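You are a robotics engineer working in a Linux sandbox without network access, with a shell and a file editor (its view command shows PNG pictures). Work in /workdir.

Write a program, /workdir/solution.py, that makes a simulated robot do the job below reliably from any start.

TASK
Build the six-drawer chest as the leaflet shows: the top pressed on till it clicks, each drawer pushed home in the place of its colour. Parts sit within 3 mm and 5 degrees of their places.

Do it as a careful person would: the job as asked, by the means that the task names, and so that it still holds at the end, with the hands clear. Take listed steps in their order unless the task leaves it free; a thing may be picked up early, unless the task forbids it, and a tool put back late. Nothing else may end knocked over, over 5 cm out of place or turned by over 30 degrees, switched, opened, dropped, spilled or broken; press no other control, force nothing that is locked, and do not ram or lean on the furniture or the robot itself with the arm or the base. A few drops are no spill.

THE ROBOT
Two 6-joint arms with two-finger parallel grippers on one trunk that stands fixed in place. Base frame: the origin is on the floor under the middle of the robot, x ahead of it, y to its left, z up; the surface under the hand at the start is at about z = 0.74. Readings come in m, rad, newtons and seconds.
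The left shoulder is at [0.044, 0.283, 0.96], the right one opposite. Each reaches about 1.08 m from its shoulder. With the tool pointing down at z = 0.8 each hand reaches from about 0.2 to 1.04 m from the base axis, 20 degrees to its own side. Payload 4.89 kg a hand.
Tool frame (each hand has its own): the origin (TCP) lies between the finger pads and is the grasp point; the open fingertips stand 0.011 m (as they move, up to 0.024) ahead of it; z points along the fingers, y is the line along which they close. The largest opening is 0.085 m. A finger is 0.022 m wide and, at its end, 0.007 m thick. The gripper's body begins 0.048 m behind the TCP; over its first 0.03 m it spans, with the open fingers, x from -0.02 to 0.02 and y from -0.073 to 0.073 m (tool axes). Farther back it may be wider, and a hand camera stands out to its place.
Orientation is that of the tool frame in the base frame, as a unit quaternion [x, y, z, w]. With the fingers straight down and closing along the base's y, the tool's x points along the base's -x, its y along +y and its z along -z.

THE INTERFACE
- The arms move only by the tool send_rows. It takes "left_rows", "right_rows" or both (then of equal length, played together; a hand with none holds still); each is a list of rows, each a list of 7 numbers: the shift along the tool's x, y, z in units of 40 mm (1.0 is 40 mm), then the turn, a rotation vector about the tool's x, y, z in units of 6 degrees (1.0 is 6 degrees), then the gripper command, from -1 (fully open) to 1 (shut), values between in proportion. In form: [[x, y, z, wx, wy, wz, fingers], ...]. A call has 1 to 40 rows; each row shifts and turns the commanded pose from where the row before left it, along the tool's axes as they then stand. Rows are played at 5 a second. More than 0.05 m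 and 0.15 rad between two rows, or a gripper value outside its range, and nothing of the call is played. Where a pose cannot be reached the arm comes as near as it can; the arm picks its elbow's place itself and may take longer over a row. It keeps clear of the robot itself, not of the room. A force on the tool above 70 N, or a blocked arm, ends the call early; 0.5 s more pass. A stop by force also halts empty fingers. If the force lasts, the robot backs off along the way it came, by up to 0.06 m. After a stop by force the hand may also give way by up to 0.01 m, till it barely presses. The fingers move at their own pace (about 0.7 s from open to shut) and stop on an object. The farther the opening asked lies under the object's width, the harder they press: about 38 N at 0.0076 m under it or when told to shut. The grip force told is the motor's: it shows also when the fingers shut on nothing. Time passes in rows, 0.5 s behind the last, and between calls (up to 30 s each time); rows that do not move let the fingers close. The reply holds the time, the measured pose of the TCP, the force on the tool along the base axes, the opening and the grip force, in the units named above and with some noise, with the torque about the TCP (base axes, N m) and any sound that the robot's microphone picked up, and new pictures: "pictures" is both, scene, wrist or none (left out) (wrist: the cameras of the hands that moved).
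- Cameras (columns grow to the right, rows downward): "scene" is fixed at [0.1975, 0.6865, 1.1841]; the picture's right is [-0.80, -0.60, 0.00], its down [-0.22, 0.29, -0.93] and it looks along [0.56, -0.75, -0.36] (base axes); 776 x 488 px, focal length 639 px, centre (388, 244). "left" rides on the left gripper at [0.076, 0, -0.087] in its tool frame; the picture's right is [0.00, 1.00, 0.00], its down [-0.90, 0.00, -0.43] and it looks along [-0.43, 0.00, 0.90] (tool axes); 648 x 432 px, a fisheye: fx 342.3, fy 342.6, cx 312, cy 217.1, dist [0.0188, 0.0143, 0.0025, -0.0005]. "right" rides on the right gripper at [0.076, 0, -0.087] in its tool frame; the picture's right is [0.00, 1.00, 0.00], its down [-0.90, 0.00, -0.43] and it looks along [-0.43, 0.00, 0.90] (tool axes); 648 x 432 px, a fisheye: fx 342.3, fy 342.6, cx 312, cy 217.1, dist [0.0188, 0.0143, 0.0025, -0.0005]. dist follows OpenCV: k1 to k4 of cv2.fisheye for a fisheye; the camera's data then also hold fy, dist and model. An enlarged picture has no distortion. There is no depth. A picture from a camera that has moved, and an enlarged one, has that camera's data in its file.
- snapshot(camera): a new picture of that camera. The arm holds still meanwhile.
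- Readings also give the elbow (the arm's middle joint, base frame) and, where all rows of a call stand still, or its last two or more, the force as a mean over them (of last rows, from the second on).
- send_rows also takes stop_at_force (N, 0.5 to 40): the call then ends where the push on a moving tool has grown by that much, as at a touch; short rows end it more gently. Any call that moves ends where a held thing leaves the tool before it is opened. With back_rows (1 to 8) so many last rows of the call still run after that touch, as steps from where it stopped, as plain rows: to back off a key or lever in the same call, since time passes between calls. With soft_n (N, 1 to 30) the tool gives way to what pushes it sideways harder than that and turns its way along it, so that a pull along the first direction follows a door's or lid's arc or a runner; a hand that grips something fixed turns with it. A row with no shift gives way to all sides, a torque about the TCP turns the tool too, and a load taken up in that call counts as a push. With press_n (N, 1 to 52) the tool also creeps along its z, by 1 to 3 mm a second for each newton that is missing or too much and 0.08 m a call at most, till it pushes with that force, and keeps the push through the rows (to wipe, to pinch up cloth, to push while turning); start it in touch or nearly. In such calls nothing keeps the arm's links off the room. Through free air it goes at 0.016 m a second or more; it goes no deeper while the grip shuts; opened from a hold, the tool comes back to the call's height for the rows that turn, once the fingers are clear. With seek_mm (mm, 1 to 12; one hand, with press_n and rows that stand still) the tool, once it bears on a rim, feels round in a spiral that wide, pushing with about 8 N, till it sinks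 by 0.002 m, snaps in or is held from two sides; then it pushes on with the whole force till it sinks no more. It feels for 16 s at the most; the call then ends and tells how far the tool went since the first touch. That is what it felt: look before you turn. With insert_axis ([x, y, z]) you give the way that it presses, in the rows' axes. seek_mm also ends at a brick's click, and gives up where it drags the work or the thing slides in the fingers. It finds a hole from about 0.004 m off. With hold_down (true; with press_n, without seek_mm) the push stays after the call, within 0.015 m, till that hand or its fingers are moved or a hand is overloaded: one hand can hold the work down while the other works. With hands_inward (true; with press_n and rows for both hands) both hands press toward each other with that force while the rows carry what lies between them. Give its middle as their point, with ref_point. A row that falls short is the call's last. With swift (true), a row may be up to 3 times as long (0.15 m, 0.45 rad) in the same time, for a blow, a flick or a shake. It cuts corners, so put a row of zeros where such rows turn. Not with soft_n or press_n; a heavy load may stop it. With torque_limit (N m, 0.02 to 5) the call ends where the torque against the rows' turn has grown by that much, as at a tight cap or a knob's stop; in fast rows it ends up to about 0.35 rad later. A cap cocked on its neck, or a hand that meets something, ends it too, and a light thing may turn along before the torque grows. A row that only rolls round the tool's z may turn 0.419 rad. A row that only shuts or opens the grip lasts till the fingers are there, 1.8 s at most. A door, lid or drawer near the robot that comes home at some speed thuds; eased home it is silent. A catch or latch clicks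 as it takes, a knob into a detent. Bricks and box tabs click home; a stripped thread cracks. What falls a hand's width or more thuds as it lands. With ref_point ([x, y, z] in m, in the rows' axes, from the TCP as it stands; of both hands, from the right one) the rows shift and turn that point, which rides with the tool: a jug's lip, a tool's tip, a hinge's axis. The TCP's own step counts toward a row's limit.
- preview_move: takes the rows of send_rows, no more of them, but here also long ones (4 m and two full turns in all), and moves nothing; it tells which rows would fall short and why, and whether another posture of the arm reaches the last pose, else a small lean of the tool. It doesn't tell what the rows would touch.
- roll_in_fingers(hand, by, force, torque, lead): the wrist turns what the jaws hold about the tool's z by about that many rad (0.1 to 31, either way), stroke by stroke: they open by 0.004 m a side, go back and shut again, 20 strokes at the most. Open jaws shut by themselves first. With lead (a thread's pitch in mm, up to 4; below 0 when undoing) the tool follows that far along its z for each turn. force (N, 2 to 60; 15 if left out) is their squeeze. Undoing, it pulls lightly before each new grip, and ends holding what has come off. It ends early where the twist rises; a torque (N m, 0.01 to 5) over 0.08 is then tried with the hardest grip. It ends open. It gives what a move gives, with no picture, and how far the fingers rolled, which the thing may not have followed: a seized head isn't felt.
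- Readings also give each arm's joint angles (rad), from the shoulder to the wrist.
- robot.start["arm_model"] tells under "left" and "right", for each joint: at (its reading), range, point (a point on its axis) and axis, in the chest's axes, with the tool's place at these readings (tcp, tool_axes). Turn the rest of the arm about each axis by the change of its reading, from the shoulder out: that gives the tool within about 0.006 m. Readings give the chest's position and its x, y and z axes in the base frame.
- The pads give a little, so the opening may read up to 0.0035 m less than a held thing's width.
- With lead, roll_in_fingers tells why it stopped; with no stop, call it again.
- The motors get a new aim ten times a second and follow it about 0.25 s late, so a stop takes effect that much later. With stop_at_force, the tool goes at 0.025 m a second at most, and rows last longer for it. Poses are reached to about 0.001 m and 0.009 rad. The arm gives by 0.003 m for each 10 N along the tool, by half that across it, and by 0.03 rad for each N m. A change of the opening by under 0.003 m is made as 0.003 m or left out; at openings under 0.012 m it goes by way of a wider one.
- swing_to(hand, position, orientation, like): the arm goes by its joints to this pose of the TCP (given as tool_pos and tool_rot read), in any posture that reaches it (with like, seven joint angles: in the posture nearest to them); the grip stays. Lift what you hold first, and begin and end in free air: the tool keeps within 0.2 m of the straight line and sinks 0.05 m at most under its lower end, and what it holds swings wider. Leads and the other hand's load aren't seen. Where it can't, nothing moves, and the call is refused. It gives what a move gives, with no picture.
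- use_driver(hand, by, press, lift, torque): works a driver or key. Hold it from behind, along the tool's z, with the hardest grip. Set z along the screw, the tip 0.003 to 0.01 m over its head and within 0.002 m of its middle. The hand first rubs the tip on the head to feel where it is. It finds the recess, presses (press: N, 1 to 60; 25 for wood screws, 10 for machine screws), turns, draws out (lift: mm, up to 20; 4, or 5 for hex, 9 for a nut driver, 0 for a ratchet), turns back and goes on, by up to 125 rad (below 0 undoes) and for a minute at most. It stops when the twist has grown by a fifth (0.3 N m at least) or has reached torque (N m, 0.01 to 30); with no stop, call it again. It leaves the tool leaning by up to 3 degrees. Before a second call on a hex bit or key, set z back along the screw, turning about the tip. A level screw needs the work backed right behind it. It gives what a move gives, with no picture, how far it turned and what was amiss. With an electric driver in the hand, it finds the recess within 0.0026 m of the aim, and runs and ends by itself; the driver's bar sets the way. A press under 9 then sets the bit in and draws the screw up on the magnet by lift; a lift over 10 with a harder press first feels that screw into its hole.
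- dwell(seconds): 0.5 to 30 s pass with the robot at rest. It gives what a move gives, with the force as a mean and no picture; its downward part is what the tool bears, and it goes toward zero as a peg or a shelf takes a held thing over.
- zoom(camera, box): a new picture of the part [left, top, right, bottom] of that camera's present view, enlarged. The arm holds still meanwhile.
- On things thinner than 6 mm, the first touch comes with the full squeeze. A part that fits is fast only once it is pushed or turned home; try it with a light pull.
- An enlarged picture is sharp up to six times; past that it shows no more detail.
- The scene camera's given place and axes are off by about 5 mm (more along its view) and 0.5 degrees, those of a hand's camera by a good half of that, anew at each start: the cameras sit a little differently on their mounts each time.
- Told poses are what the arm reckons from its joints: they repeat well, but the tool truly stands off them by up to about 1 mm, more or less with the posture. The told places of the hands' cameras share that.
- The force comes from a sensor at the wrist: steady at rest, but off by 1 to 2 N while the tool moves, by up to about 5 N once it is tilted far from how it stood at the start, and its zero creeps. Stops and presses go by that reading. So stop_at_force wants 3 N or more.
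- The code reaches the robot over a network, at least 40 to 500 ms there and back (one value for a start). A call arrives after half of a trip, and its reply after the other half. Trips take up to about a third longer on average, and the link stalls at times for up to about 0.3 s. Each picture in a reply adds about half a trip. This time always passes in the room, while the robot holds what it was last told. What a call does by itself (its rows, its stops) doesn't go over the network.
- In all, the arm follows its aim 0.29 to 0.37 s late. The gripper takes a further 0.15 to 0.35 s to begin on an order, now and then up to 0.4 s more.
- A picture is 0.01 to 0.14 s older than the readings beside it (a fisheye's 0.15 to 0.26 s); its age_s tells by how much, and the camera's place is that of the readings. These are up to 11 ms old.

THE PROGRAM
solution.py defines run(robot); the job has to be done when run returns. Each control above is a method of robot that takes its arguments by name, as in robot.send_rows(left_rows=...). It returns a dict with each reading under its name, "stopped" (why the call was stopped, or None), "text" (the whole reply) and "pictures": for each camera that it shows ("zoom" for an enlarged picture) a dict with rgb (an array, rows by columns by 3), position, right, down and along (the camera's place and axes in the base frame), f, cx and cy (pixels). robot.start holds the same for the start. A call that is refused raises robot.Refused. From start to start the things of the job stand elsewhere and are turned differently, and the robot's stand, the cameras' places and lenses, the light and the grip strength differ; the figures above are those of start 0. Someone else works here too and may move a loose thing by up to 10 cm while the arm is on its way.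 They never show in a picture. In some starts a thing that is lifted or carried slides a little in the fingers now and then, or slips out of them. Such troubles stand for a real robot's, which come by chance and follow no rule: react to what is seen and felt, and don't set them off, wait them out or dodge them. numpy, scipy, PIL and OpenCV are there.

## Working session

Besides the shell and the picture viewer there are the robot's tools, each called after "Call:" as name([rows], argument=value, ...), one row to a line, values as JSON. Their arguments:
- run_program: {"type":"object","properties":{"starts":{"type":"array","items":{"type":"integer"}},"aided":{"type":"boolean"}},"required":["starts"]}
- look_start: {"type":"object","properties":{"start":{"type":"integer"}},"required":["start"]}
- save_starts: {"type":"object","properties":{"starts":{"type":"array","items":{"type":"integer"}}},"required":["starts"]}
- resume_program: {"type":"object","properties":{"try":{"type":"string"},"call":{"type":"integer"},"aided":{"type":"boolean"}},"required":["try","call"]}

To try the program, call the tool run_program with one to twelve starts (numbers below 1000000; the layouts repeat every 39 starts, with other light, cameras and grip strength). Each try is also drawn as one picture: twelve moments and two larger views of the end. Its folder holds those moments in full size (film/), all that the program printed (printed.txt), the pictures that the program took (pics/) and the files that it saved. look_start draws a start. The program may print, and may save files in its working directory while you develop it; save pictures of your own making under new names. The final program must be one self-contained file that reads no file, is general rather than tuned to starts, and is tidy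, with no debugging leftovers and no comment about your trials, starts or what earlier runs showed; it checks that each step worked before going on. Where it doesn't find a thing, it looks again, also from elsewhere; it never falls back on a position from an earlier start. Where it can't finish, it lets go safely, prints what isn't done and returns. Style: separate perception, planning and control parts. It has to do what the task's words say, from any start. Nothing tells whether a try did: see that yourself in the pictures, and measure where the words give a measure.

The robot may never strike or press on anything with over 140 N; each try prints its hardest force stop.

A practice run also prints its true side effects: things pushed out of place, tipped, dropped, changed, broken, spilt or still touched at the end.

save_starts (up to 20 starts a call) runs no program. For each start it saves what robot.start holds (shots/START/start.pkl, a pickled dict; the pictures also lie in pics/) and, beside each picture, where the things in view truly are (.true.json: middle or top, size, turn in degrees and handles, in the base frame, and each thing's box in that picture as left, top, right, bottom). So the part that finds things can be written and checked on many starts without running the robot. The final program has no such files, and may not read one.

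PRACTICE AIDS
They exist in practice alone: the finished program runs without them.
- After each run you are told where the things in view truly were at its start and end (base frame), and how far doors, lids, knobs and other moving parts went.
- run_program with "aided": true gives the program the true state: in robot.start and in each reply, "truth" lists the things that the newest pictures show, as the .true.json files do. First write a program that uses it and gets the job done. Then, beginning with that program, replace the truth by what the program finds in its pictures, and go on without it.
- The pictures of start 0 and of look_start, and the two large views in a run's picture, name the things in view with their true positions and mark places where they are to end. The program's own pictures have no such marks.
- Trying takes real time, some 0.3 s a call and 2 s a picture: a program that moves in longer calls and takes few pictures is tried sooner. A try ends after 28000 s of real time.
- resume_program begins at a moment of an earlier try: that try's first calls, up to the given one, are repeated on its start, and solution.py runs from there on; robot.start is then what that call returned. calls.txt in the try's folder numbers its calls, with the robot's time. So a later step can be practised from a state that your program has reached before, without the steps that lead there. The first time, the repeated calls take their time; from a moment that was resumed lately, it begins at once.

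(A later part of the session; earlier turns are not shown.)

```bash
cd /workdir && sed -n 331,640p src/p2_perception.py
```

```text
def level_poses(shape, views, middle, half_size, yaws, others=()):
    """Yields for each yaw the level poses at the height of middle, all over a region.

    They lie wherever the views show the shape's look and none of the other bodies stands.
    """
    spots = grid(spread(half_size[0], 4), spread(half_size[1], 4), (0,)) + middle
    centres = spots + (0, 0, shape.centre[2])
    coloured = np.zeros(len(spots), bool)
    for view in views:
        pixels, inside = view.project(centres)
        columns, rows = (pixels.T * inside).astype(int)
        coloured |= inside & (cv2.dilate(np.uint8(view.colours[shape.look]), np.ones((9, 9)))[rows, columns] > 0)
    spots = spots[coloured & (Boxes.joined(other.hull for other in others).distances(centres) > 7)]
    for yaw in yaws:
        poses = np.tile(turn(z=yaw) @ shift(*-shape.centre[:2]), (len(spots), 1, 1))
        poses[:, :3, 3] += spots
        yield poses


COARSE_TO_FINE = (3, 2, 1.3, 0.8, 0.5, 0.3, 0.2)
FIXED = 1e-3
LYING = (6, 6, 1.0, FIXED, FIXED, 6)
STANDING = (6, 6, 1.0, 1.5, 0.3, 6)
FOUND = 0.6                         # the least support of a part that counts as seen
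FOUND_FACE = 0.75                   # the same for the outer face of a part in its place
FOUND_FALLEN = 0.7                  # the same for a part that may lie anyhow
LEANING = 6.0                       # how far such a part may seem to reach into what it leans on
FOUND_LEVEL = {DRAWER: 0.68, SHELF: 0.8, TOP: 0.8}      # less may mean that such a part does not lie level


def resting_freedom(body):
    return {body: (STANDING if body.shape in (UPRIGHT, BACK) else LYING, body.shape.centre * (1, 1, 0))}


def showing(body, views):
    return [view for view in views if view.project(transform(body.pose, body.shape.inner))[1].mean() > 0.6]


def fit_resting(body, views, others, arm_error=(0.5, 0.05), least=0.3):
    """Refines the pose of a part that rests on the board; gives its support.

    A drawer's two ends are much alike: it has to fit clearly better one way round than the other.
    """
    def fit(start):
        guess = Body(body.shape, start)
        refine(views, [guess], resting_freedom(guess), COARSE_TO_FINE, others, arm_error)
        return support(guess, views, others, least=least), guess.pose

    fits, margin = [fit(body.pose)], np.inf
    if body.shape is DRAWER:
        same, opposite, reversal = fits, [], about(DRAWER.centre, turn(z=180))
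        for along in (0, -8, 8):
            same += [fit(body.pose @ shift(along))] if along else []
            opposite += [fit(same[0][1] @ reversal @ shift(along + x)) for x in (-1, 1.5)]
            margin = abs(max(rating for rating, _ in same) - max(rating for rating, _ in opposite))
            if margin > 0.08:
                break
        fits = same + opposite
    debug_print("    resting fits", [round(float(each[0]), 2) for each in fits])  # DBG
    rating, body.pose = max(fits, key=lambda each: each[0])
    return rating * (margin > 0.05)


def fit_to_chest(shape, start, freedom, chest, views, others, scales=COARSE_TO_FINE):
    """Refines where a part and the chest are, one against the other; gives the part's support and both anew."""
    part, chest = Body(shape, start), Body(chest.shape, chest.pose)
    refine(views, [part, chest], {part: freedom, chest: ((1, 1, 0.6, FIXED, FIXED, 0.4), (0, 0, 0))},
           (*scales, 0.12, 0.12), others)
    return support(part, views, [chest, *others], least=0.08), part, chest


def fit_held(part, tool, outward, chest, views, others):
    """Fits a held part, which can slide along the pads and turn about their normal, but hardly otherwise.

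    The holding hand's own camera has a pinched sheet edge-on, and alone tells nothing of such a slide.
    A shelf that fits badly may also have been taken the wrong way up or round.
    """
    def fit(start, scales=COARSE_TO_FINE, doubt=0):
        freedom = spreads, transform(inverse(start), tool[:3, 3])
        rating, guess, backdrop = fit_to_chest(shape, start, freedom, chest, views, others, scales)
        evidence = explained(guess, views, [backdrop, *others]) + 0.3 * explained(backdrop, views, [guess, *others])
        return evidence - doubt, rating, guess.pose, backdrop.pose

    def slides():
        turned = np.array([about(in_part[:3, 3], turn(*angle * normal)) for angle in spread(30, 2)])
        slid = np.array([pose(way) for way in grid(spread(60, 3), spread(15, 3)) @ (np.cross(normal, outward), outward)])
        poses = part.pose @ (turned[:, None] @ slid).reshape(-1, 4, 4)
        scores = sum(outline_scores(shape.outline[:120], poses, view, 1.5)
                     * np.minimum(0.7 + 4 * openness(view, shape, poses), 1) for view in views)
        return itertools.islice(distinct(shape, poses[np.argsort(-scores)], 5), 15)

    def best():
        return max(fits, key=lambda each: each[0])

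    shape, in_part = part.shape, inverse(part.pose) @ tool
    normal = np.abs(in_part[:3, 1]).round()
    edge_on = len(views) == 1 and shape in (BACK, TOP, SHELF) and normal @ shape.normal
    slide, twist = (FIXED, FIXED) if edge_on else (3.0, 4.0)
    spreads = (*np.where(normal, 0.4, slide), *np.where(normal, twist, 0.6))
    fits = [fit(part.pose)]
    _, rating, first, _ = best()
    if not edge_on and (rating < 0.9 or np.linalg.norm(transform(first, shape.centre) - part.centre) > 3):
        for start in (part.pose, *slides()):
            if len(fits) < 8 or best()[1] < 0.8:
                fits.append(fit(start, COARSE_TO_FINE[2:]))
        if shape is SHELF and rating < 0.9:
            fits += [fit(start @ half_turn, doubt=10) for start in (part.pose, best()[2]) for half_turn in shape.half_turns]
    debug_print("    fits", [(round(float(each[1]), 2), round(each[0])) for each in fits])  # DBG
    _, rating, part.pose, chest.pose = best()
    return rating


def fit_inserted(part, seat, outward, distances, chest, views, others):
    """Fits a part that stands out of its seat by about one of the distances; tells whether it is there.

    The chest's own edges lend support to the sides of a part that is not, so its outer face has to show.
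    """
    shape, fits = part.shape, []
    freedom = (*np.maximum((0.5, 1.0, 0.3), 4 * np.abs(outward)), 0.6, 0.6, 0.8), shape.centre
    for distance in distances:
        rating, guess, backdrop = fit_to_chest(shape, chest.pose @ seat @ pose(distance * outward), freedom, chest, views, others)
        face = support(guess, views, [backdrop, *others], shape.outer_edges(outward, 3.1), least=0.4)
        fits.append((rating, face, guess.pose, backdrop.pose))
        if rating >= 0.8:
            break
    debug_print("    fits", [(round(float(each[0]), 2), round(float(each[1]), 2)) for each in fits])  # DBG
    rating, face, part.pose, chest.pose = max(fits, key=lambda each: each[0])
    return rating >= FOUND and face >= FOUND_FACE


def drawer_colour(body, views):
    inside = transform(body.pose, grid(range(2, 112, 4), range(-26, 27, 4), (15,)))
    votes = np.zeros(len(DRAWER_COLOURS))
    for view in views:
        pixels, shown = view.project(inside)
        columns, rows = pixels[shown].astype(int).T
        votes += [view.colours[colour][rows, columns].sum() for colour in DRAWER_COLOURS]
    return DRAWER_COLOURS[votes.argmax()]


def find(shape, views, batches, count, others=(), likely=(), arm_error=(0.5, 0.05)):
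    """Up to count parts of one kind that rest at the likely poses or near any in the batches, where no other part does."""
    poses, found = np.array([*likely, *rank_poses(shape, batches, views)]), []
    for attempt in range(count + len(likely) + 6):
        if len(found) == count or not len(poses):
            break
        body = Body(shape, poses[0])
        rating = fit_resting(body, showing(body, views), others, arm_error)
        debug_print("  candidate", body.name, describe(body.pose), round(rating, 2))  # DBG
        ends = placed(shape.inner[[0, -1]], poses)
        poses = poses[np.linalg.norm(ends - ends[0], axis=2).max(1) > (12 if attempt >= len(likely) else 0)]
        if rating >= FOUND_LEVEL.get(shape, FOUND) and stands_free(body, [*others, *found]):
            identify(body, views, others)
            found.append(body)
            poses = poses[body.hull.distances(placed(shape.centre[None], poses)[:, 0]) > 7]
    return found


def stands_free(body, others, overlap=2.5):
    """Whether a body takes up no space that others do, and is not one of them seen anew."""
    return (body.solid.clearance(Boxes.joined(other.solid for other in others)) > -overlap
            and all(np.linalg.norm(body.centre - other.centre) > 10 for other in others if other.shape is body.shape))


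def identify(body, views, others):
    """Tells a drawer's colour, and the front of a top or a shelf."""
    if body.shape is DRAWER:
        body.colour = drawer_colour(body, views)
    elif len(body.shape.marks):
        right_way_round(body, views, others)


def space_corners(views):
    """A pose at each right-angled corner that the views agree on, with x and y along its edges."""
    frames = [np.zeros((0, 4, 4))]
    for first, second in itertools.permutations(views, 2):
        (rays, planes), (other_rays, other_planes) = first.corners, second.corners
        base = second.pose[:3, 3] - first.pose[:3, 3]
        if not 40 < np.linalg.norm(base) < 450:
            continue
        mine, theirs = np.nonzero(np.abs(unit(np.cross(rays, base)) @ other_rays.T) < 0.004)
        rays, planes, other_rays, other_planes = rays[mine], planes[mine], other_rays[theirs], other_planes[theirs]
        across = np.cross(rays, other_rays)
        depths = (np.cross(base, other_rays) * across).sum(1) / ((across ** 2).sum(1) + 1e-9)
        # The edge whose two planes cross more steeply fixes the other one, which is square to it.
        crossed = np.cross(planes, other_planes)
        steepness = np.linalg.norm(crossed, axis=2, keepdims=True)
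        edges = unit(np.where(steepness > steepness[:, ::-1], crossed, np.cross(crossed[:, ::-1], planes)))
        edges *= np.sign((np.cross(rays[:, None], edges) * planes).sum(2, keepdims=True))
        agreement = (unit(np.cross(other_rays[:, None], edges)) * other_planes).sum(2).min(1)
        good = (depths > 150) & (depths < 750) & (steepness.max((1, 2)) > 0.1) & (agreement > np.cos(np.radians(3)))
        frames.append([pose(first.pose[:3, 3] + depth * ray, np.array([*pair, np.cross(*pair)]).T)
                       for depth, ray, pair in zip(depths[good], rays[good], edges[good])] or frames[0])
    frames = np.concatenate(frames)
    cells = np.rint(frames[:, :3] * (8, 8, 0, 1 / 3)).reshape(-1, 12)
    _, firsts, votes = np.unique(cells, axis=0, return_index=True, return_counts=True)
    return frames[firsts[votes > 1]]


def fit_fallen(body, views, others):
    """Refines the pose of a part that may lie anyhow; gives its support, which needs its length and its width."""
    views = [view for view in views if faces(view, body.shape, body.pose[None])[0]]
    if len(views) < 2:
        return 0.0
    refine(views, [body], {body: ((6,) * 6, body.shape.centre)}, COARSE_TO_FINE, others)
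    edges = body.shape.edges
    return np.sqrt(np.prod([support(body, views, others, edges[edges[:, 3 + axis] > 0.999], least=0.6)
                            for axis in np.flatnonzero(body.shape.normal == 0)]))


def fallen_candidates(shape, views, corners, others):
    """What may be a fallen part with one of the corners; each is given with its support."""
    def above_table(poses):
        return poses[placed(shape.inner, poses)[..., 2].min(1) > TABLE_HEIGHT - 3]

    poses = rank_poses(shape, (above_table(corners @ inverse(each)) for each in shape.corners), views, fallen=True)
    for _ in range(18):
        if len(poses):
            body = Body(shape, poses[0])
            if stands_free(body, others, 2 * LEANING):
                rating = fit_fallen(body, views, others)
                debug_print("  fallen?", body.name, describe(body.pose), round(rating, 2), stands_free(body, others, LEANING))  # DBG
                if rating > FOUND_FALLEN - 0.2 and stands_free(body, others, LEANING):
                    yield rating, body
            middles, normals = placed(shape.hull.centres[:1], poses)[:, 0], poses[:, :3, :3] @ shape.normal
            poses = poses[(np.linalg.norm(middles - middles[0], axis=1) > 10) | (np.abs(normals @ normals[0]) < 0.97)]


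def right_way_up(body, views, others):
    """Fits a fallen part, whose outline is much the same four ways round; gives its support."""
    def evidence(guess):
        rating = fit_fallen(guess, views, others)
        found, total = count_edges(guess, views, others, shape.all_edges, 0.4)
        debug_print("  way up", describe(guess.pose), round(rating, 2), found, total - found)  # DBG
        return found - 3 * (total - found), rating, guess.pose

    shape = body.shape
    fit_fallen(body, views, others)
    guesses = [Body(shape, body.pose @ motion) for motion in (np.eye(4), *shape.half_turns)]
    _, rating, best = max(map(evidence, guesses), key=lambda each: each[0])
    body.pose = max((best @ motion for motion in shape.symmetries), key=lambda each: each[0, 0] + 2 * each[2, 2])
    identify(body, views, others)
    return rating


def right_way_round(body, views, others):
    """Turns a top or a shelf end for end if its marks show at the other end; tells if they showed."""
    reversed_pose = body.pose @ about(body.shape.centre, turn(z=180))
    ratings = [support(Body(body.shape, each), views, others, body.shape.marks, least=0.5)
               for each in (body.pose, reversed_pose)]
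    debug_print("  marks", body.name, np.round(ratings, 2))  # DBG
    if ratings[1] > ratings[0] + 0.25:
        body.pose = reversed_pose
    return abs(ratings[1] - ratings[0]) > 0.25


def read_leaflet(view, least_fill):
    """Finds the drawing of the finished chest: six fronts in two columns, two of each colour.

    Gives the colours by row from the bottom and by column from the left, and the drawing's
    pixel; or None.
    """
    masks = np.array([view.colours[colour] for colour in DRAWER_COLOURS])
    coloured = cv2.morphologyEx(np.uint8(masks.any(0)), cv2.MORPH_OPEN, np.ones((2, 2)))
    joint = int(view.focal / 100) + 1
    count, labels = cv2.connectedComponents(cv2.dilate(coloured, np.ones((joint, joint))))
    up = view.pose[2, :2] / np.linalg.norm(view.pose[2, :2])
    right = np.array([-up[1], up[0]])
    best_fill, best = least_fill, None
    for label in range(1, count):
        pixels = np.argwhere((labels == label) & (coloured > 0))[:, ::-1]
        if len(pixels) < 250 or not masks[:, pixels[:, 1], pixels[:, 0]].any(1).all():
            continue
        corners = [pixels[np.argmax(pixels @ (across * right + height * up))]
                   for across, height in ((-1, -1), (1, -1), (1, 1), (-1, 1))]
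        if not 0.8 < np.linalg.norm(corners[1] - corners[0]) / (np.linalg.norm(corners[3] - corners[0]) + 1) < 2.2:
            continue
        warp = cv2.getPerspectiveTransform(np.float32(corners), np.float32([(0, 0), (60, 0), (60, 60), (0, 60)]))
        fills = np.array([cv2.warpPerspective(np.float32(mask), warp, (60, 60)).reshape(3, 20, 2, 30).mean((1, 3))
                          for mask in masks])
        winners = fills.argmax(0)
        fill = (2 * fills.max(0) - fills.sum(0)).min()
        debug_print("  leaflet cluster", pixels.mean(0).round(), len(pixels), winners.tolist(), round(fill, 2))  # DBG
        if fill > best_fill and (np.bincount(winners.ravel(), minlength=3) == 2).all():
            best_fill, best = fill, ([[DRAWER_COLOURS[index] for index in row] for row in winners], np.mean(corners, 0))
    return best


def triangulate(sightlines):
    """The point nearest to some lines, each given by a point and a direction."""
    across = [np.eye(3) - np.outer(direction, direction) for _, direction in sightlines]
    return np.linalg.solve(sum(across), sum(matrix @ point for matrix, (point, _) in zip(across, sightlines)))
```

Call:
run_program(starts=[80,81,82,87,88,89,90,91,92,93])

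```text
start 80: the program ran to its end; ended at 1103 s after 535 calls; force stops 0; side effects: none; picture: runs/029_start80/film.png
truly, at the start (base frame, m): ribbed upright middle [0.9, 0.14, 0.811], turned -90.0 degrees; ribbed upright middle [0.9, 0.202, 0.811], turned -90.0 degrees; ribbed upright middle [0.9, 0.264, 0.811], turned -90.0 degrees; back sheet middle [0.88, 0.341, 0.811], turned 0.0 degrees; chest shelf middle [0.722, 0.102, 0.763], turned -90.0 degrees; chest shelf middle [0.722, 0.188, 0.763], turned -90.0 degrees; chest shelf middle [0.722, 0.274, 0.763], turned -90.0 degrees; chest shelf middle [0.722, 0.36, 0.763], turned -90.0 degrees; small yellow drawer middle [0.899, -0.262, 0.77], turned -90.0 degrees; small blue drawer middle [0.729, -0.17, 0.77], turned -90.0 degrees; small blue drawer middle [0.908, -0.417, 0.77], turned -81.0 degrees; small red drawer middle [0.899, -0.17, 0.77], turned -90.0 degrees; small red drawer middle [0.687, -0.414, 0.77], turned -76.0 degrees; small yellow drawer middle [0.729, -0.262, 0.77], turned -90.0 degrees; chest top middle [0.711, -0.02, 0.77], turned -90.0 degrees; chest frame middle [0.866, -0.02, 0.821], turned -90.0 degrees
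truly, at the end (base frame, m): ribbed upright middle [0.866, -0.086, 0.821], turned -90.0 degrees; ribbed upright middle [0.866, -0.02, 0.821], turned -90.0 degrees; ribbed upright middle [0.866, 0.045, 0.821], turned -90.0 degrees; back sheet middle [0.922, -0.02, 0.821], turned -90.0 degrees; chest shelf middle [0.864, 0.012, 0.799], turned -90.0 degrees; chest shelf middle [0.864, -0.054, 0.799], turned -90.0 degrees; chest shelf middle [0.864, 0.012, 0.84], turned -90.0 degrees; chest shelf middle [0.864, -0.053, 0.84], turned -90.0 degrees; small yellow drawer middle [0.852, 0.013, 0.78], turned -90.0 degrees; small blue drawer middle [0.852, -0.053, 0.78], turned -90.0 degrees; small blue drawer middle [0.852, 0.014, 0.821], turned -90.0 degrees; small red drawer middle [0.852, -0.053, 0.821], turned -90.0 degrees; small red drawer middle [0.852, 0.013, 0.862], turned -90.0 degrees; small yellow drawer middle [0.852, -0.052, 0.862], turned -90.0 degrees; chest top middle [0.867, -0.02, 0.901], turned -90.0 degrees
The chest is built.

start 81: the program ran to its end; ended at 1007 s after 506 calls; force stops 0; side effects: none; picture: runs/029_start81/film.png
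truly, at the start (base frame, m): ribbed upright middle [0.9, 0.14, 0.811], turned -90.0 degrees; ribbed upright middle [0.9, 0.202, 0.811], turned -90.0 degrees; ribbed upright middle [0.9, 0.264, 0.811], turned -90.0 degrees; back sheet middle [0.88, 0.341, 0.811], turned 0.0 degrees; chest shelf middle [0.722, 0.102, 0.763], turned -90.0 degrees; chest shelf middle [0.722, 0.188, 0.763], turned -90.0 degrees; chest shelf middle [0.722, 0.274, 0.763], turned -90.0 degrees; chest shelf middle [0.722, 0.36, 0.763], turned -90.0 degrees; small yellow drawer middle [0.899, -0.262, 0.77], turned -90.0 degrees; small blue drawer middle [0.729, -0.17, 0.77], turned -90.0 degrees; small blue drawer middle [0.921, -0.379, 0.77], turned -147.0 degrees; small red drawer middle [0.899, -0.17, 0.77], turned -90.0 degrees; small red drawer middle [0.699, -0.376, 0.77], turned 174.0 degrees; small yellow drawer middle [0.697, -0.257, 0.77], turned -90.0 degrees; chest top middle [0.711, -0.02, 0.77], turned -90.0 degrees
truly, at the end (base frame, m): ribbed upright middle [0.866, -0.086, 0.821], turned -90.0 degrees; ribbed upright middle [0.866, -0.02, 0.821], turned -90.0 degrees; ribbed upright middle [0.866, 0.045, 0.821], turned -90.0 degrees; back sheet middle [0.922, -0.02, 0.821], turned -90.0 degrees; chest shelf middle [0.864, 0.013, 0.799], turned -90.0 degrees; chest shelf middle [0.864, -0.054, 0.799], turned -90.0 degrees; chest shelf middle [0.864, 0.013, 0.84], turned -90.0 degrees; chest shelf middle [0.864, -0.053, 0.84], turned -90.0 degrees; small yellow drawer middle [0.852, 0.013, 0.78], turned -90.0 degrees; small blue drawer middle [0.852, -0.053, 0.78], turned -90.0 degrees; small blue drawer middle [0.852, 0.013, 0.821], turned -90.0 degrees; small red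 drawer middle [0.852, 0.013, 0.862], turned -90.0 degrees; small red drawer middle [0.852, -0.052, 0.821], turned -90.0 degrees; small yellow drawer middle [0.852, -0.052, 0.862], turned -90.0 degrees; chest top middle [0.867, -0.02, 0.9], turned -90.0 degrees
The chest is built.

start 82: the program ran to its end; ended at 1030 s after 508 calls; force stops 0; side effects: none; picture: runs/029_start82/film.png
truly, at the start (base frame, m): ribbed upright middle [0.9, 0.14, 0.811], turned -90.0 degrees; ribbed upright middle [0.9, 0.202, 0.811], turned -90.0 degrees; ribbed upright middle [0.9, 0.264, 0.811], turned -90.0 degrees; back sheet middle [0.88, 0.341, 0.811], turned 0.0 degrees; chest shelf middle [0.722, 0.102, 0.763], turned -90.0 degrees; chest shelf middle [0.722, 0.188, 0.763], turned -90.0 degrees; chest shelf middle [0.722, 0.274, 0.763], turned -90.0 degrees; chest shelf middle [0.722, 0.36, 0.763], turned -90.0 degrees; small yellow drawer middle [0.899, -0.262, 0.77], turned -90.0 degrees; small blue drawer middle [0.729, -0.17, 0.77], turned -90.0 degrees; small blue drawer middle [0.899, -0.354, 0.77], turned -90.0 degrees; small red drawer middle [0.899, -0.17, 0.77], turned -90.0 degrees; small red drawer middle [0.767, -0.387, 0.77], turned 2.0 degrees; small yellow drawer middle [0.664, -0.285, 0.77], turned -161.0 degrees; chest top middle [0.711, -0.02, 0.77], turned -90.0 degrees; chest kit board middle [0.805, -0.02, 0.758], turned -90.0 degrees
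truly, at the end (base frame, m): ribbed upright middle [0.866, -0.086, 0.821], turned -90.0 degrees; ribbed upright middle [0.866, -0.02, 0.821], turned -90.0 degrees; ribbed upright middle [0.866, 0.045, 0.821], turned -90.0 degrees; back sheet middle [0.922, -0.02, 0.821], turned -90.0 degrees; chest shelf middle [0.864, 0.013, 0.799], turned -90.0 degrees; chest shelf middle [0.864, -0.054, 0.799], turned -90.0 degrees; chest shelf middle [0.864, 0.013, 0.84], turned -90.0 degrees; chest shelf middle [0.864, -0.053, 0.84], turned -90.0 degrees; small yellow drawer middle [0.853, 0.013, 0.78], turned -90.0 degrees; small blue drawer middle [0.853, -0.053, 0.78], turned -90.0 degrees; small blue drawer middle [0.853, 0.013, 0.821], turned -90.0 degrees; small red drawer middle [0.853, 0.013, 0.862], turned -90.0 degrees; small red drawer middle [0.853, -0.053, 0.821], turned -90.0 degrees; small yellow drawer middle [0.853, -0.052, 0.862], turned -90.0 degrees; chest top middle [0.867, -0.02, 0.9], turned -90.0 degrees
The chest is built.

start 87: the program ran to its end; ended at 1330 s after 585 calls; force stops 0; side effects: none; picture: runs/029_start87/film.png
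truly, at the start (base frame, m): ribbed upright middle [0.9, 0.14, 0.811], turned -90.0 degrees; ribbed upright middle [0.9, 0.202, 0.811], turned -90.0 degrees; ribbed upright middle [0.9, 0.264, 0.811], turned -90.0 degrees; back sheet middle [0.88, 0.341, 0.811], turned 0.0 degrees; chest shelf middle [0.722, 0.102, 0.763], turned -90.0 degrees; chest shelf middle [0.722, 0.188, 0.763], turned -90.0 degrees; chest shelf middle [0.722, 0.274, 0.763], turned -90.0 degrees; chest shelf middle [0.722, 0.36, 0.763], turned -90.0 degrees; small yellow drawer middle [0.899, -0.262, 0.77], turned -90.0 degrees; small blue drawer middle [0.729, -0.17, 0.77], turned -90.0 degrees; small blue drawer middle [0.901, -0.423, 0.77], turned 56.0 degrees; small red drawer middle [0.899, -0.17, 0.77], turned -90.0 degrees; small red drawer middle [0.742, -0.429, 0.77], turned -120.0 degrees; small yellow drawer middle [0.729, -0.262, 0.77], turned -90.0 degrees; chest top middle [0.711, -0.02, 0.77], turned -90.0 degrees; chest frame middle [0.866, -0.02, 0.821], turned -90.0 degrees
truly, at the end (base frame, m): ribbed upright middle [0.866, -0.086, 0.821], turned -90.0 degrees; ribbed upright middle [0.866, -0.021, 0.821], turned -90.0 degrees; ribbed upright middle [0.865, 0.045, 0.821], turned -90.0 degrees; back sheet middle [0.922, -0.02, 0.821], turned -90.0 degrees; chest shelf middle [0.863, 0.012, 0.799], turned -90.0 degrees; chest shelf middle [0.863, -0.053, 0.799], turned -90.0 degrees; chest shelf middle [0.863, 0.012, 0.84], turned -90.0 degrees; chest shelf middle [0.864, -0.053, 0.84], turned -90.0 degrees; small yellow drawer middle [0.852, -0.053, 0.862], turned -90.0 degrees; small blue drawer middle [0.852, -0.053, 0.78], turned -90.0 degrees; small blue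 drawer middle [0.852, 0.013, 0.821], turned -90.0 degrees; small red drawer middle [0.852, 0.013, 0.862], turned -90.0 degrees; small red drawer middle [0.852, -0.054, 0.821], turned -90.0 degrees; small yellow drawer middle [0.851, 0.013, 0.78], turned -90.0 degrees; chest top middle [0.867, -0.02, 0.9], turned -90.0 degrees
the top: the top slipped out of the right hand
the bottom left drawer: the yellow drawer is no longer where it was
the top left drawer: the red drawer slipped out of the right hand
The chest is built.

start 88: the program ran to its end; ended at 1261 s after 642 calls; force stops 0; side effects: none; picture: runs/029_start88/film.png
truly, at the start (base frame, m): ribbed upright middle [0.9, 0.09, 0.811], turned -90.0 degrees; ribbed upright middle [0.9, 0.152, 0.811], turned -90.0 degrees; ribbed upright middle [0.9, 0.214, 0.811], turned -90.0 degrees; back sheet middle [0.88, 0.291, 0.811], turned 0.0 degrees; chest shelf middle [0.722, 0.052, 0.763], turned -90.0 degrees; chest shelf middle [0.722, 0.138, 0.763], turned -90.0 degrees; chest shelf middle [0.722, 0.224, 0.763], turned -90.0 degrees; chest shelf middle [0.722, 0.31, 0.763], turned -90.0 degrees; small yellow drawer middle [0.9, -0.362, 0.77], turned -76.0 degrees; small blue drawer middle [0.73, -0.22, 0.77], turned -90.0 degrees; small blue drawer middle [0.886, -0.498, 0.77], turned -100.0 degrees; small red drawer middle [0.9, -0.22, 0.77], turned -90.0 degrees; small red drawer middle [0.718, -0.42, 0.77], turned 115.0 degrees; small yellow drawer middle [0.73, -0.312, 0.77], turned -90.0 degrees; chest top middle [0.711, -0.07, 0.77], turned -90.0 degrees
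truly, at the end (base frame, m): ribbed upright middle [0.866, -0.135, 0.821], turned -90.0 degrees; ribbed upright middle [0.866, -0.07, 0.821], turned -90.0 degrees; ribbed upright middle [0.866, -0.004, 0.821], turned -90.0 degrees; back sheet middle [0.922, -0.07, 0.821], turned -90.0 degrees; chest shelf middle [0.864, -0.038, 0.799], turned -90.0 degrees; chest shelf middle [0.864, -0.103, 0.799], turned -90.0 degrees; chest shelf middle [0.864, -0.038, 0.84], turned -90.0 degrees; chest shelf middle [0.864, -0.103, 0.84], turned -90.0 degrees; small yellow drawer middle [0.852, -0.104, 0.862], turned -90.0 degrees; small blue drawer middle [0.852, -0.103, 0.78], turned -90.0 degrees; small blue drawer middle [0.852, -0.037, 0.821], turned -90.0 degrees; small red drawer middle [0.852, -0.037, 0.862], turned -90.0 degrees; small red drawer middle [0.852, -0.103, 0.821], turned -90.0 degrees; small yellow drawer middle [0.852, -0.036, 0.78], turned -90.0 degrees; chest top middle [0.867, -0.07, 0.9], turned -90.0 degrees
the bottom left drawer: the yellow drawer is no longer where it was
the middle left drawer: the blue drawer slipped out of the right hand
the middle right drawer: the red drawer slipped out of the right hand
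the middle right drawer: the red drawer slipped out of the right hand
the top left drawer: the red drawer slipped out of the right hand
The chest is built.

start 89: the program ran to its end; ended at 1141 s after 515 calls; force stops 0; side effects: none; picture: runs/029_start89/film.png
truly, at the start (base frame, m): ribbed upright middle [0.85, 0.04, 0.811], turned -90.0 degrees; ribbed upright middle [0.85, 0.102, 0.811], turned -90.0 degrees; ribbed upright middle [0.85, 0.164, 0.811], turned -90.0 degrees; back sheet middle [0.83, 0.241, 0.811], turned 0.0 degrees; chest shelf middle [0.672, 0.002, 0.763], turned -90.0 degrees; chest shelf middle [0.672, 0.088, 0.763], turned -90.0 degrees; chest shelf middle [0.672, 0.174, 0.763], turned -90.0 degrees; chest shelf middle [0.672, 0.26, 0.763], turned -90.0 degrees; small yellow drawer middle [0.849, -0.362, 0.77], turned -90.0 degrees; small blue drawer middle [0.679, -0.27, 0.77], turned -90.0 degrees; small blue drawer middle [0.85, -0.515, 0.77], turned -123.0 degrees; small red drawer middle [0.86, -0.262, 0.77], turned 100.0 degrees; small red drawer middle [0.686, -0.491, 0.77], turned -60.0 degrees; small yellow drawer middle [0.655, -0.365, 0.77], turned -96.0 degrees; chest top middle [0.661, -0.12, 0.77], turned -90.0 degrees; chest kit board middle [0.755, -0.12, 0.758], turned -90.0 degrees
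truly, at the end (base frame, m): ribbed upright middle [0.815, -0.186, 0.821], turned -90.0 degrees; ribbed upright middle [0.815, -0.12, 0.821], turned -90.0 degrees; ribbed upright middle [0.815, -0.054, 0.821], turned -90.0 degrees; back sheet middle [0.872, -0.12, 0.821], turned -90.0 degrees; chest shelf middle [0.813, -0.087, 0.799], turned -90.0 degrees; chest shelf middle [0.813, -0.153, 0.799], turned -90.0 degrees; chest shelf middle [0.813, -0.087, 0.84], turned -90.0 degrees; chest shelf middle [0.813, -0.153, 0.84], turned -90.0 degrees; small yellow drawer middle [0.802, -0.087, 0.78], turned -90.0 degrees; small blue drawer middle [0.802, -0.154, 0.78], turned -90.0 degrees; small blue drawer middle [0.802, -0.087, 0.821], turned -90.0 degrees; small red drawer middle [0.802, -0.087, 0.862], turned -90.0 degrees; small red drawer middle [0.802, -0.154, 0.821], turned -90.0 degrees; small yellow drawer middle [0.802, -0.153, 0.862], turned -90.0 degrees; chest top middle [0.817, -0.12, 0.9], turned -90.0 degrees
The chest is built.

start 90: the program ran to its end; ended at 1090 s after 545 calls; force stops 0; side effects: none; picture: runs/029_start90/film.png
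truly, at the start (base frame, m): ribbed upright middle [0.9, 0.04, 0.811], turned -90.0 degrees; ribbed upright middle [0.9, 0.102, 0.811], turned -90.0 degrees; ribbed upright middle [0.9, 0.164, 0.811], turned -90.0 degrees; back sheet middle [0.88, 0.241, 0.811], turned 0.0 degrees; chest shelf middle [0.722, 0.002, 0.763], turned -90.0 degrees; chest shelf middle [0.722, 0.088, 0.763], turned -90.0 degrees; chest shelf middle [0.722, 0.174, 0.763], turned -90.0 degrees; chest shelf middle [0.722, 0.26, 0.763], turned -90.0 degrees; small yellow drawer middle [0.896, -0.393, 0.77], turned -93.0 degrees; small blue drawer middle [0.729, -0.27, 0.77], turned -90.0 degrees; small blue drawer middle [0.925, -0.513, 0.77], turned 156.0 degrees; small red drawer middle [0.899, -0.27, 0.77], turned -90.0 degrees; small red drawer middle [0.747, -0.493, 0.77], turned -72.0 degrees; small yellow drawer middle [0.729, -0.362, 0.77], turned -90.0 degrees; chest top middle [0.711, -0.12, 0.77], turned -90.0 degrees
truly, at the end (base frame, m): ribbed upright middle [0.866, -0.186, 0.821], turned -90.0 degrees; ribbed upright middle [0.866, -0.12, 0.821], turned -90.0 degrees; ribbed upright middle [0.866, -0.055, 0.821], turned -90.0 degrees; back sheet middle [0.923, -0.121, 0.821], turned -90.0 degrees; chest shelf middle [0.863, -0.088, 0.799], turned -90.0 degrees; chest shelf middle [0.864, -0.153, 0.799], turned -90.0 degrees; chest shelf middle [0.864, -0.087, 0.84], turned -90.0 degrees; chest shelf middle [0.864, -0.153, 0.84], turned -90.0 degrees; small yellow drawer middle [0.852, -0.087, 0.78], turned -90.0 degrees; small blue drawer middle [0.853, -0.153, 0.78], turned -90.0 degrees; small blue drawer middle [0.853, -0.087, 0.821], turned -90.0 degrees; small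 red drawer middle [0.853, -0.087, 0.862], turned -90.0 degrees; small red drawer middle [0.853, -0.153, 0.821], turned -90.0 degrees; small yellow drawer middle [0.853, -0.153, 0.862], turned -90.0 degrees; chest top middle [0.867, -0.12, 0.9], turned -90.0 degrees
The chest is built.

start 91: the program ran to its end; ended at 1027 s after 497 calls; force stops 0; side effects: none; picture: runs/029_start91/film.png
truly, at the start (base frame, m): ribbed upright middle [0.85, 0.14, 0.811], turned -90.0 degrees; ribbed upright middle [0.85, 0.202, 0.811], turned -90.0 degrees; ribbed upright middle [0.85, 0.264, 0.811], turned -90.0 degrees; back sheet middle [0.83, 0.341, 0.811], turned 0.0 degrees; chest shelf middle [0.672, 0.102, 0.763], turned -90.0 degrees; chest shelf middle [0.672, 0.188, 0.763], turned -90.0 degrees; chest shelf middle [0.672, 0.274, 0.763], turned -90.0 degrees; chest shelf middle [0.672, 0.36, 0.763], turned -90.0 degrees; small yellow drawer middle [0.849, -0.262, 0.77], turned -90.0 degrees; small blue drawer middle [0.679, -0.17, 0.77], turned -90.0 degrees; small blue drawer middle [0.876, -0.406, 0.77], turned 6.0 degrees; small red drawer middle [0.849, -0.17, 0.77], turned -90.0 degrees; small red drawer middle [0.733, -0.372, 0.77], turned -134.0 degrees; small yellow drawer middle [0.679, -0.262, 0.77], turned -90.0 degrees; chest top middle [0.661, -0.02, 0.77], turned -90.0 degrees; chest kit board middle [0.755, -0.02, 0.758], turned -90.0 degrees
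truly, at the end (base frame, m): ribbed upright middle [0.816, -0.087, 0.821], turned -90.0 degrees; ribbed upright middle [0.816, -0.021, 0.821], turned -90.0 degrees; ribbed upright middle [0.816, 0.045, 0.821], turned -90.0 degrees; back sheet middle [0.872, -0.02, 0.821], turned -90.0 degrees; chest shelf middle [0.813, 0.012, 0.799], turned -90.0 degrees; chest shelf middle [0.814, -0.054, 0.799], turned -90.0 degrees; chest shelf middle [0.814, 0.012, 0.84], turned -90.0 degrees; chest shelf middle [0.814, -0.054, 0.84], turned -90.0 degrees; small yellow drawer middle [0.802, 0.013, 0.78], turned -90.0 degrees; small blue drawer middle [0.803, -0.053, 0.78], turned -90.0 degrees; small blue drawer middle [0.802, 0.013, 0.821], turned -89.0 degrees; small red drawer middle [0.803, 0.013, 0.862], turned -90.0 degrees; small red drawer middle [0.802, -0.052, 0.821], turned -90.0 degrees; small yellow drawer middle [0.802, -0.053, 0.862], turned -89.0 degrees; chest top middle [0.817, -0.02, 0.9], turned -90.0 degrees
The chest is built.

start 92: the program ran to its end; ended at 1185 s after 564 calls; force stops 0; side effects: none; picture: runs/029_start92/film.png
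truly, at the start (base frame, m): ribbed upright middle [0.85, 0.09, 0.811], turned -90.0 degrees; ribbed upright middle [0.85, 0.152, 0.811], turned -90.0 degrees; ribbed upright middle [0.85, 0.214, 0.811], turned -90.0 degrees; back sheet middle [0.83, 0.291, 0.811], turned 0.0 degrees; chest shelf middle [0.672, 0.052, 0.763], turned -90.0 degrees; chest shelf middle [0.672, 0.138, 0.763], turned -90.0 degrees; chest shelf middle [0.672, 0.224, 0.763], turned -90.0 degrees; chest shelf middle [0.672, 0.31, 0.763], turned -90.0 degrees; small yellow drawer middle [0.849, -0.312, 0.77], turned -90.0 degrees; small blue drawer middle [0.679, -0.22, 0.77], turned -90.0 degrees; small blue drawer middle [0.876, -0.446, 0.77], turned 12.0 degrees; small red drawer middle [0.849, -0.22, 0.77], turned -90.0 degrees; small red drawer middle [0.673, -0.437, 0.77], turned 92.0 degrees; small yellow drawer middle [0.648, -0.357, 0.77], turned 90.0 degrees; chest top middle [0.661, -0.07, 0.77], turned -90.0 degrees
truly, at the end (base frame, m): ribbed upright middle [0.816, -0.136, 0.821], turned -90.0 degrees; ribbed upright middle [0.816, -0.071, 0.821], turned -90.0 degrees; ribbed upright middle [0.816, -0.004, 0.821], turned -90.0 degrees; back sheet middle [0.873, -0.07, 0.821], turned -90.0 degrees; chest shelf middle [0.814, -0.037, 0.799], turned -90.0 degrees; chest shelf middle [0.814, -0.104, 0.799], turned -90.0 degrees; chest shelf middle [0.814, -0.038, 0.84], turned -90.0 degrees; chest shelf middle [0.814, -0.104, 0.84], turned -90.0 degrees; small yellow drawer middle [0.803, -0.037, 0.78], turned -90.0 degrees; small blue drawer middle [0.802, -0.103, 0.78], turned -90.0 degrees; small blue drawer middle [0.803, -0.037, 0.821], turned -90.0 degrees; small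 red drawer middle [0.803, -0.038, 0.862], turned -90.0 degrees; small red drawer middle [0.803, -0.103, 0.821], turned -90.0 degrees; small yellow drawer middle [0.802, -0.103, 0.862], turned -90.0 degrees; chest top middle [0.817, -0.07, 0.9], turned -90.0 degrees
the top right drawer: the yellow drawer slipped out of the right hand
The chest is built.

start 93: the program ran to its end; ended at 1345 s after 676 calls; force stops 0; side effects: none; picture: runs/029_start93/film.png
truly, at the start (base frame, m): ribbed upright middle [0.9, 0.14, 0.811], turned -90.0 degrees; ribbed upright middle [0.9, 0.202, 0.811], turned -90.0 degrees; ribbed upright middle [0.9, 0.264, 0.811], turned -90.0 degrees; back sheet middle [0.88, 0.341, 0.811], turned 0.0 degrees; chest shelf middle [0.722, 0.102, 0.763], turned -90.0 degrees; chest shelf middle [0.722, 0.188, 0.763], turned -90.0 degrees; chest shelf middle [0.722, 0.274, 0.763], turned -90.0 degrees; chest shelf middle [0.722, 0.36, 0.763], turned -90.0 degrees; small yellow drawer middle [0.898, -0.263, 0.77], turned 84.0 degrees; small blue drawer middle [0.729, -0.17, 0.77], turned -90.0 degrees; small blue drawer middle [0.899, -0.354, 0.77], turned -90.0 degrees; small red drawer middle [0.899, -0.17, 0.77], turned -90.0 degrees; small red drawer middle [0.837, -0.444, 0.77], turned 74.0 degrees; small yellow drawer middle [0.729, -0.262, 0.77], turned -90.0 degrees; chest top middle [0.679, -0.037, 0.77], turned 84.0 degrees; chest frame middle [0.866, -0.02, 0.821], turned -90.0 degrees
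truly, at the end (base frame, m): ribbed upright middle [0.866, -0.086, 0.821], turned -90.0 degrees; ribbed upright middle [0.865, -0.021, 0.821], turned -90.0 degrees; ribbed upright middle [0.866, 0.046, 0.821], turned -90.0 degrees; back sheet middle [0.922, -0.02, 0.821], turned -90.0 degrees; chest shelf middle [0.863, 0.012, 0.799], turned -90.0 degrees; chest shelf middle [0.863, -0.053, 0.799], turned -90.0 degrees; chest shelf middle [0.863, 0.012, 0.84], turned -90.0 degrees; chest shelf middle [0.863, -0.053, 0.84], turned -90.0 degrees; small yellow drawer middle [0.852, -0.053, 0.862], turned -90.0 degrees; small blue drawer middle [0.852, -0.053, 0.78], turned -90.0 degrees; small blue drawer middle [0.852, 0.013, 0.821], turned -90.0 degrees; small red drawer middle [0.852, -0.054, 0.821], turned -90.0 degrees; small red drawer middle [0.852, 0.013, 0.862], turned -90.0 degrees; small yellow drawer middle [0.852, 0.012, 0.78], turned -90.0 degrees; chest top middle [0.867, -0.02, 0.9], turned -90.0 degrees
the middle upright: the upright slipped out of the left hand
the lower left shelf: the shelf slipped out of the left hand
the middle left drawer: the blue drawer slipped out of the right hand
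the top left drawer: the red drawer slipped out of the right hand
The chest is built.
```

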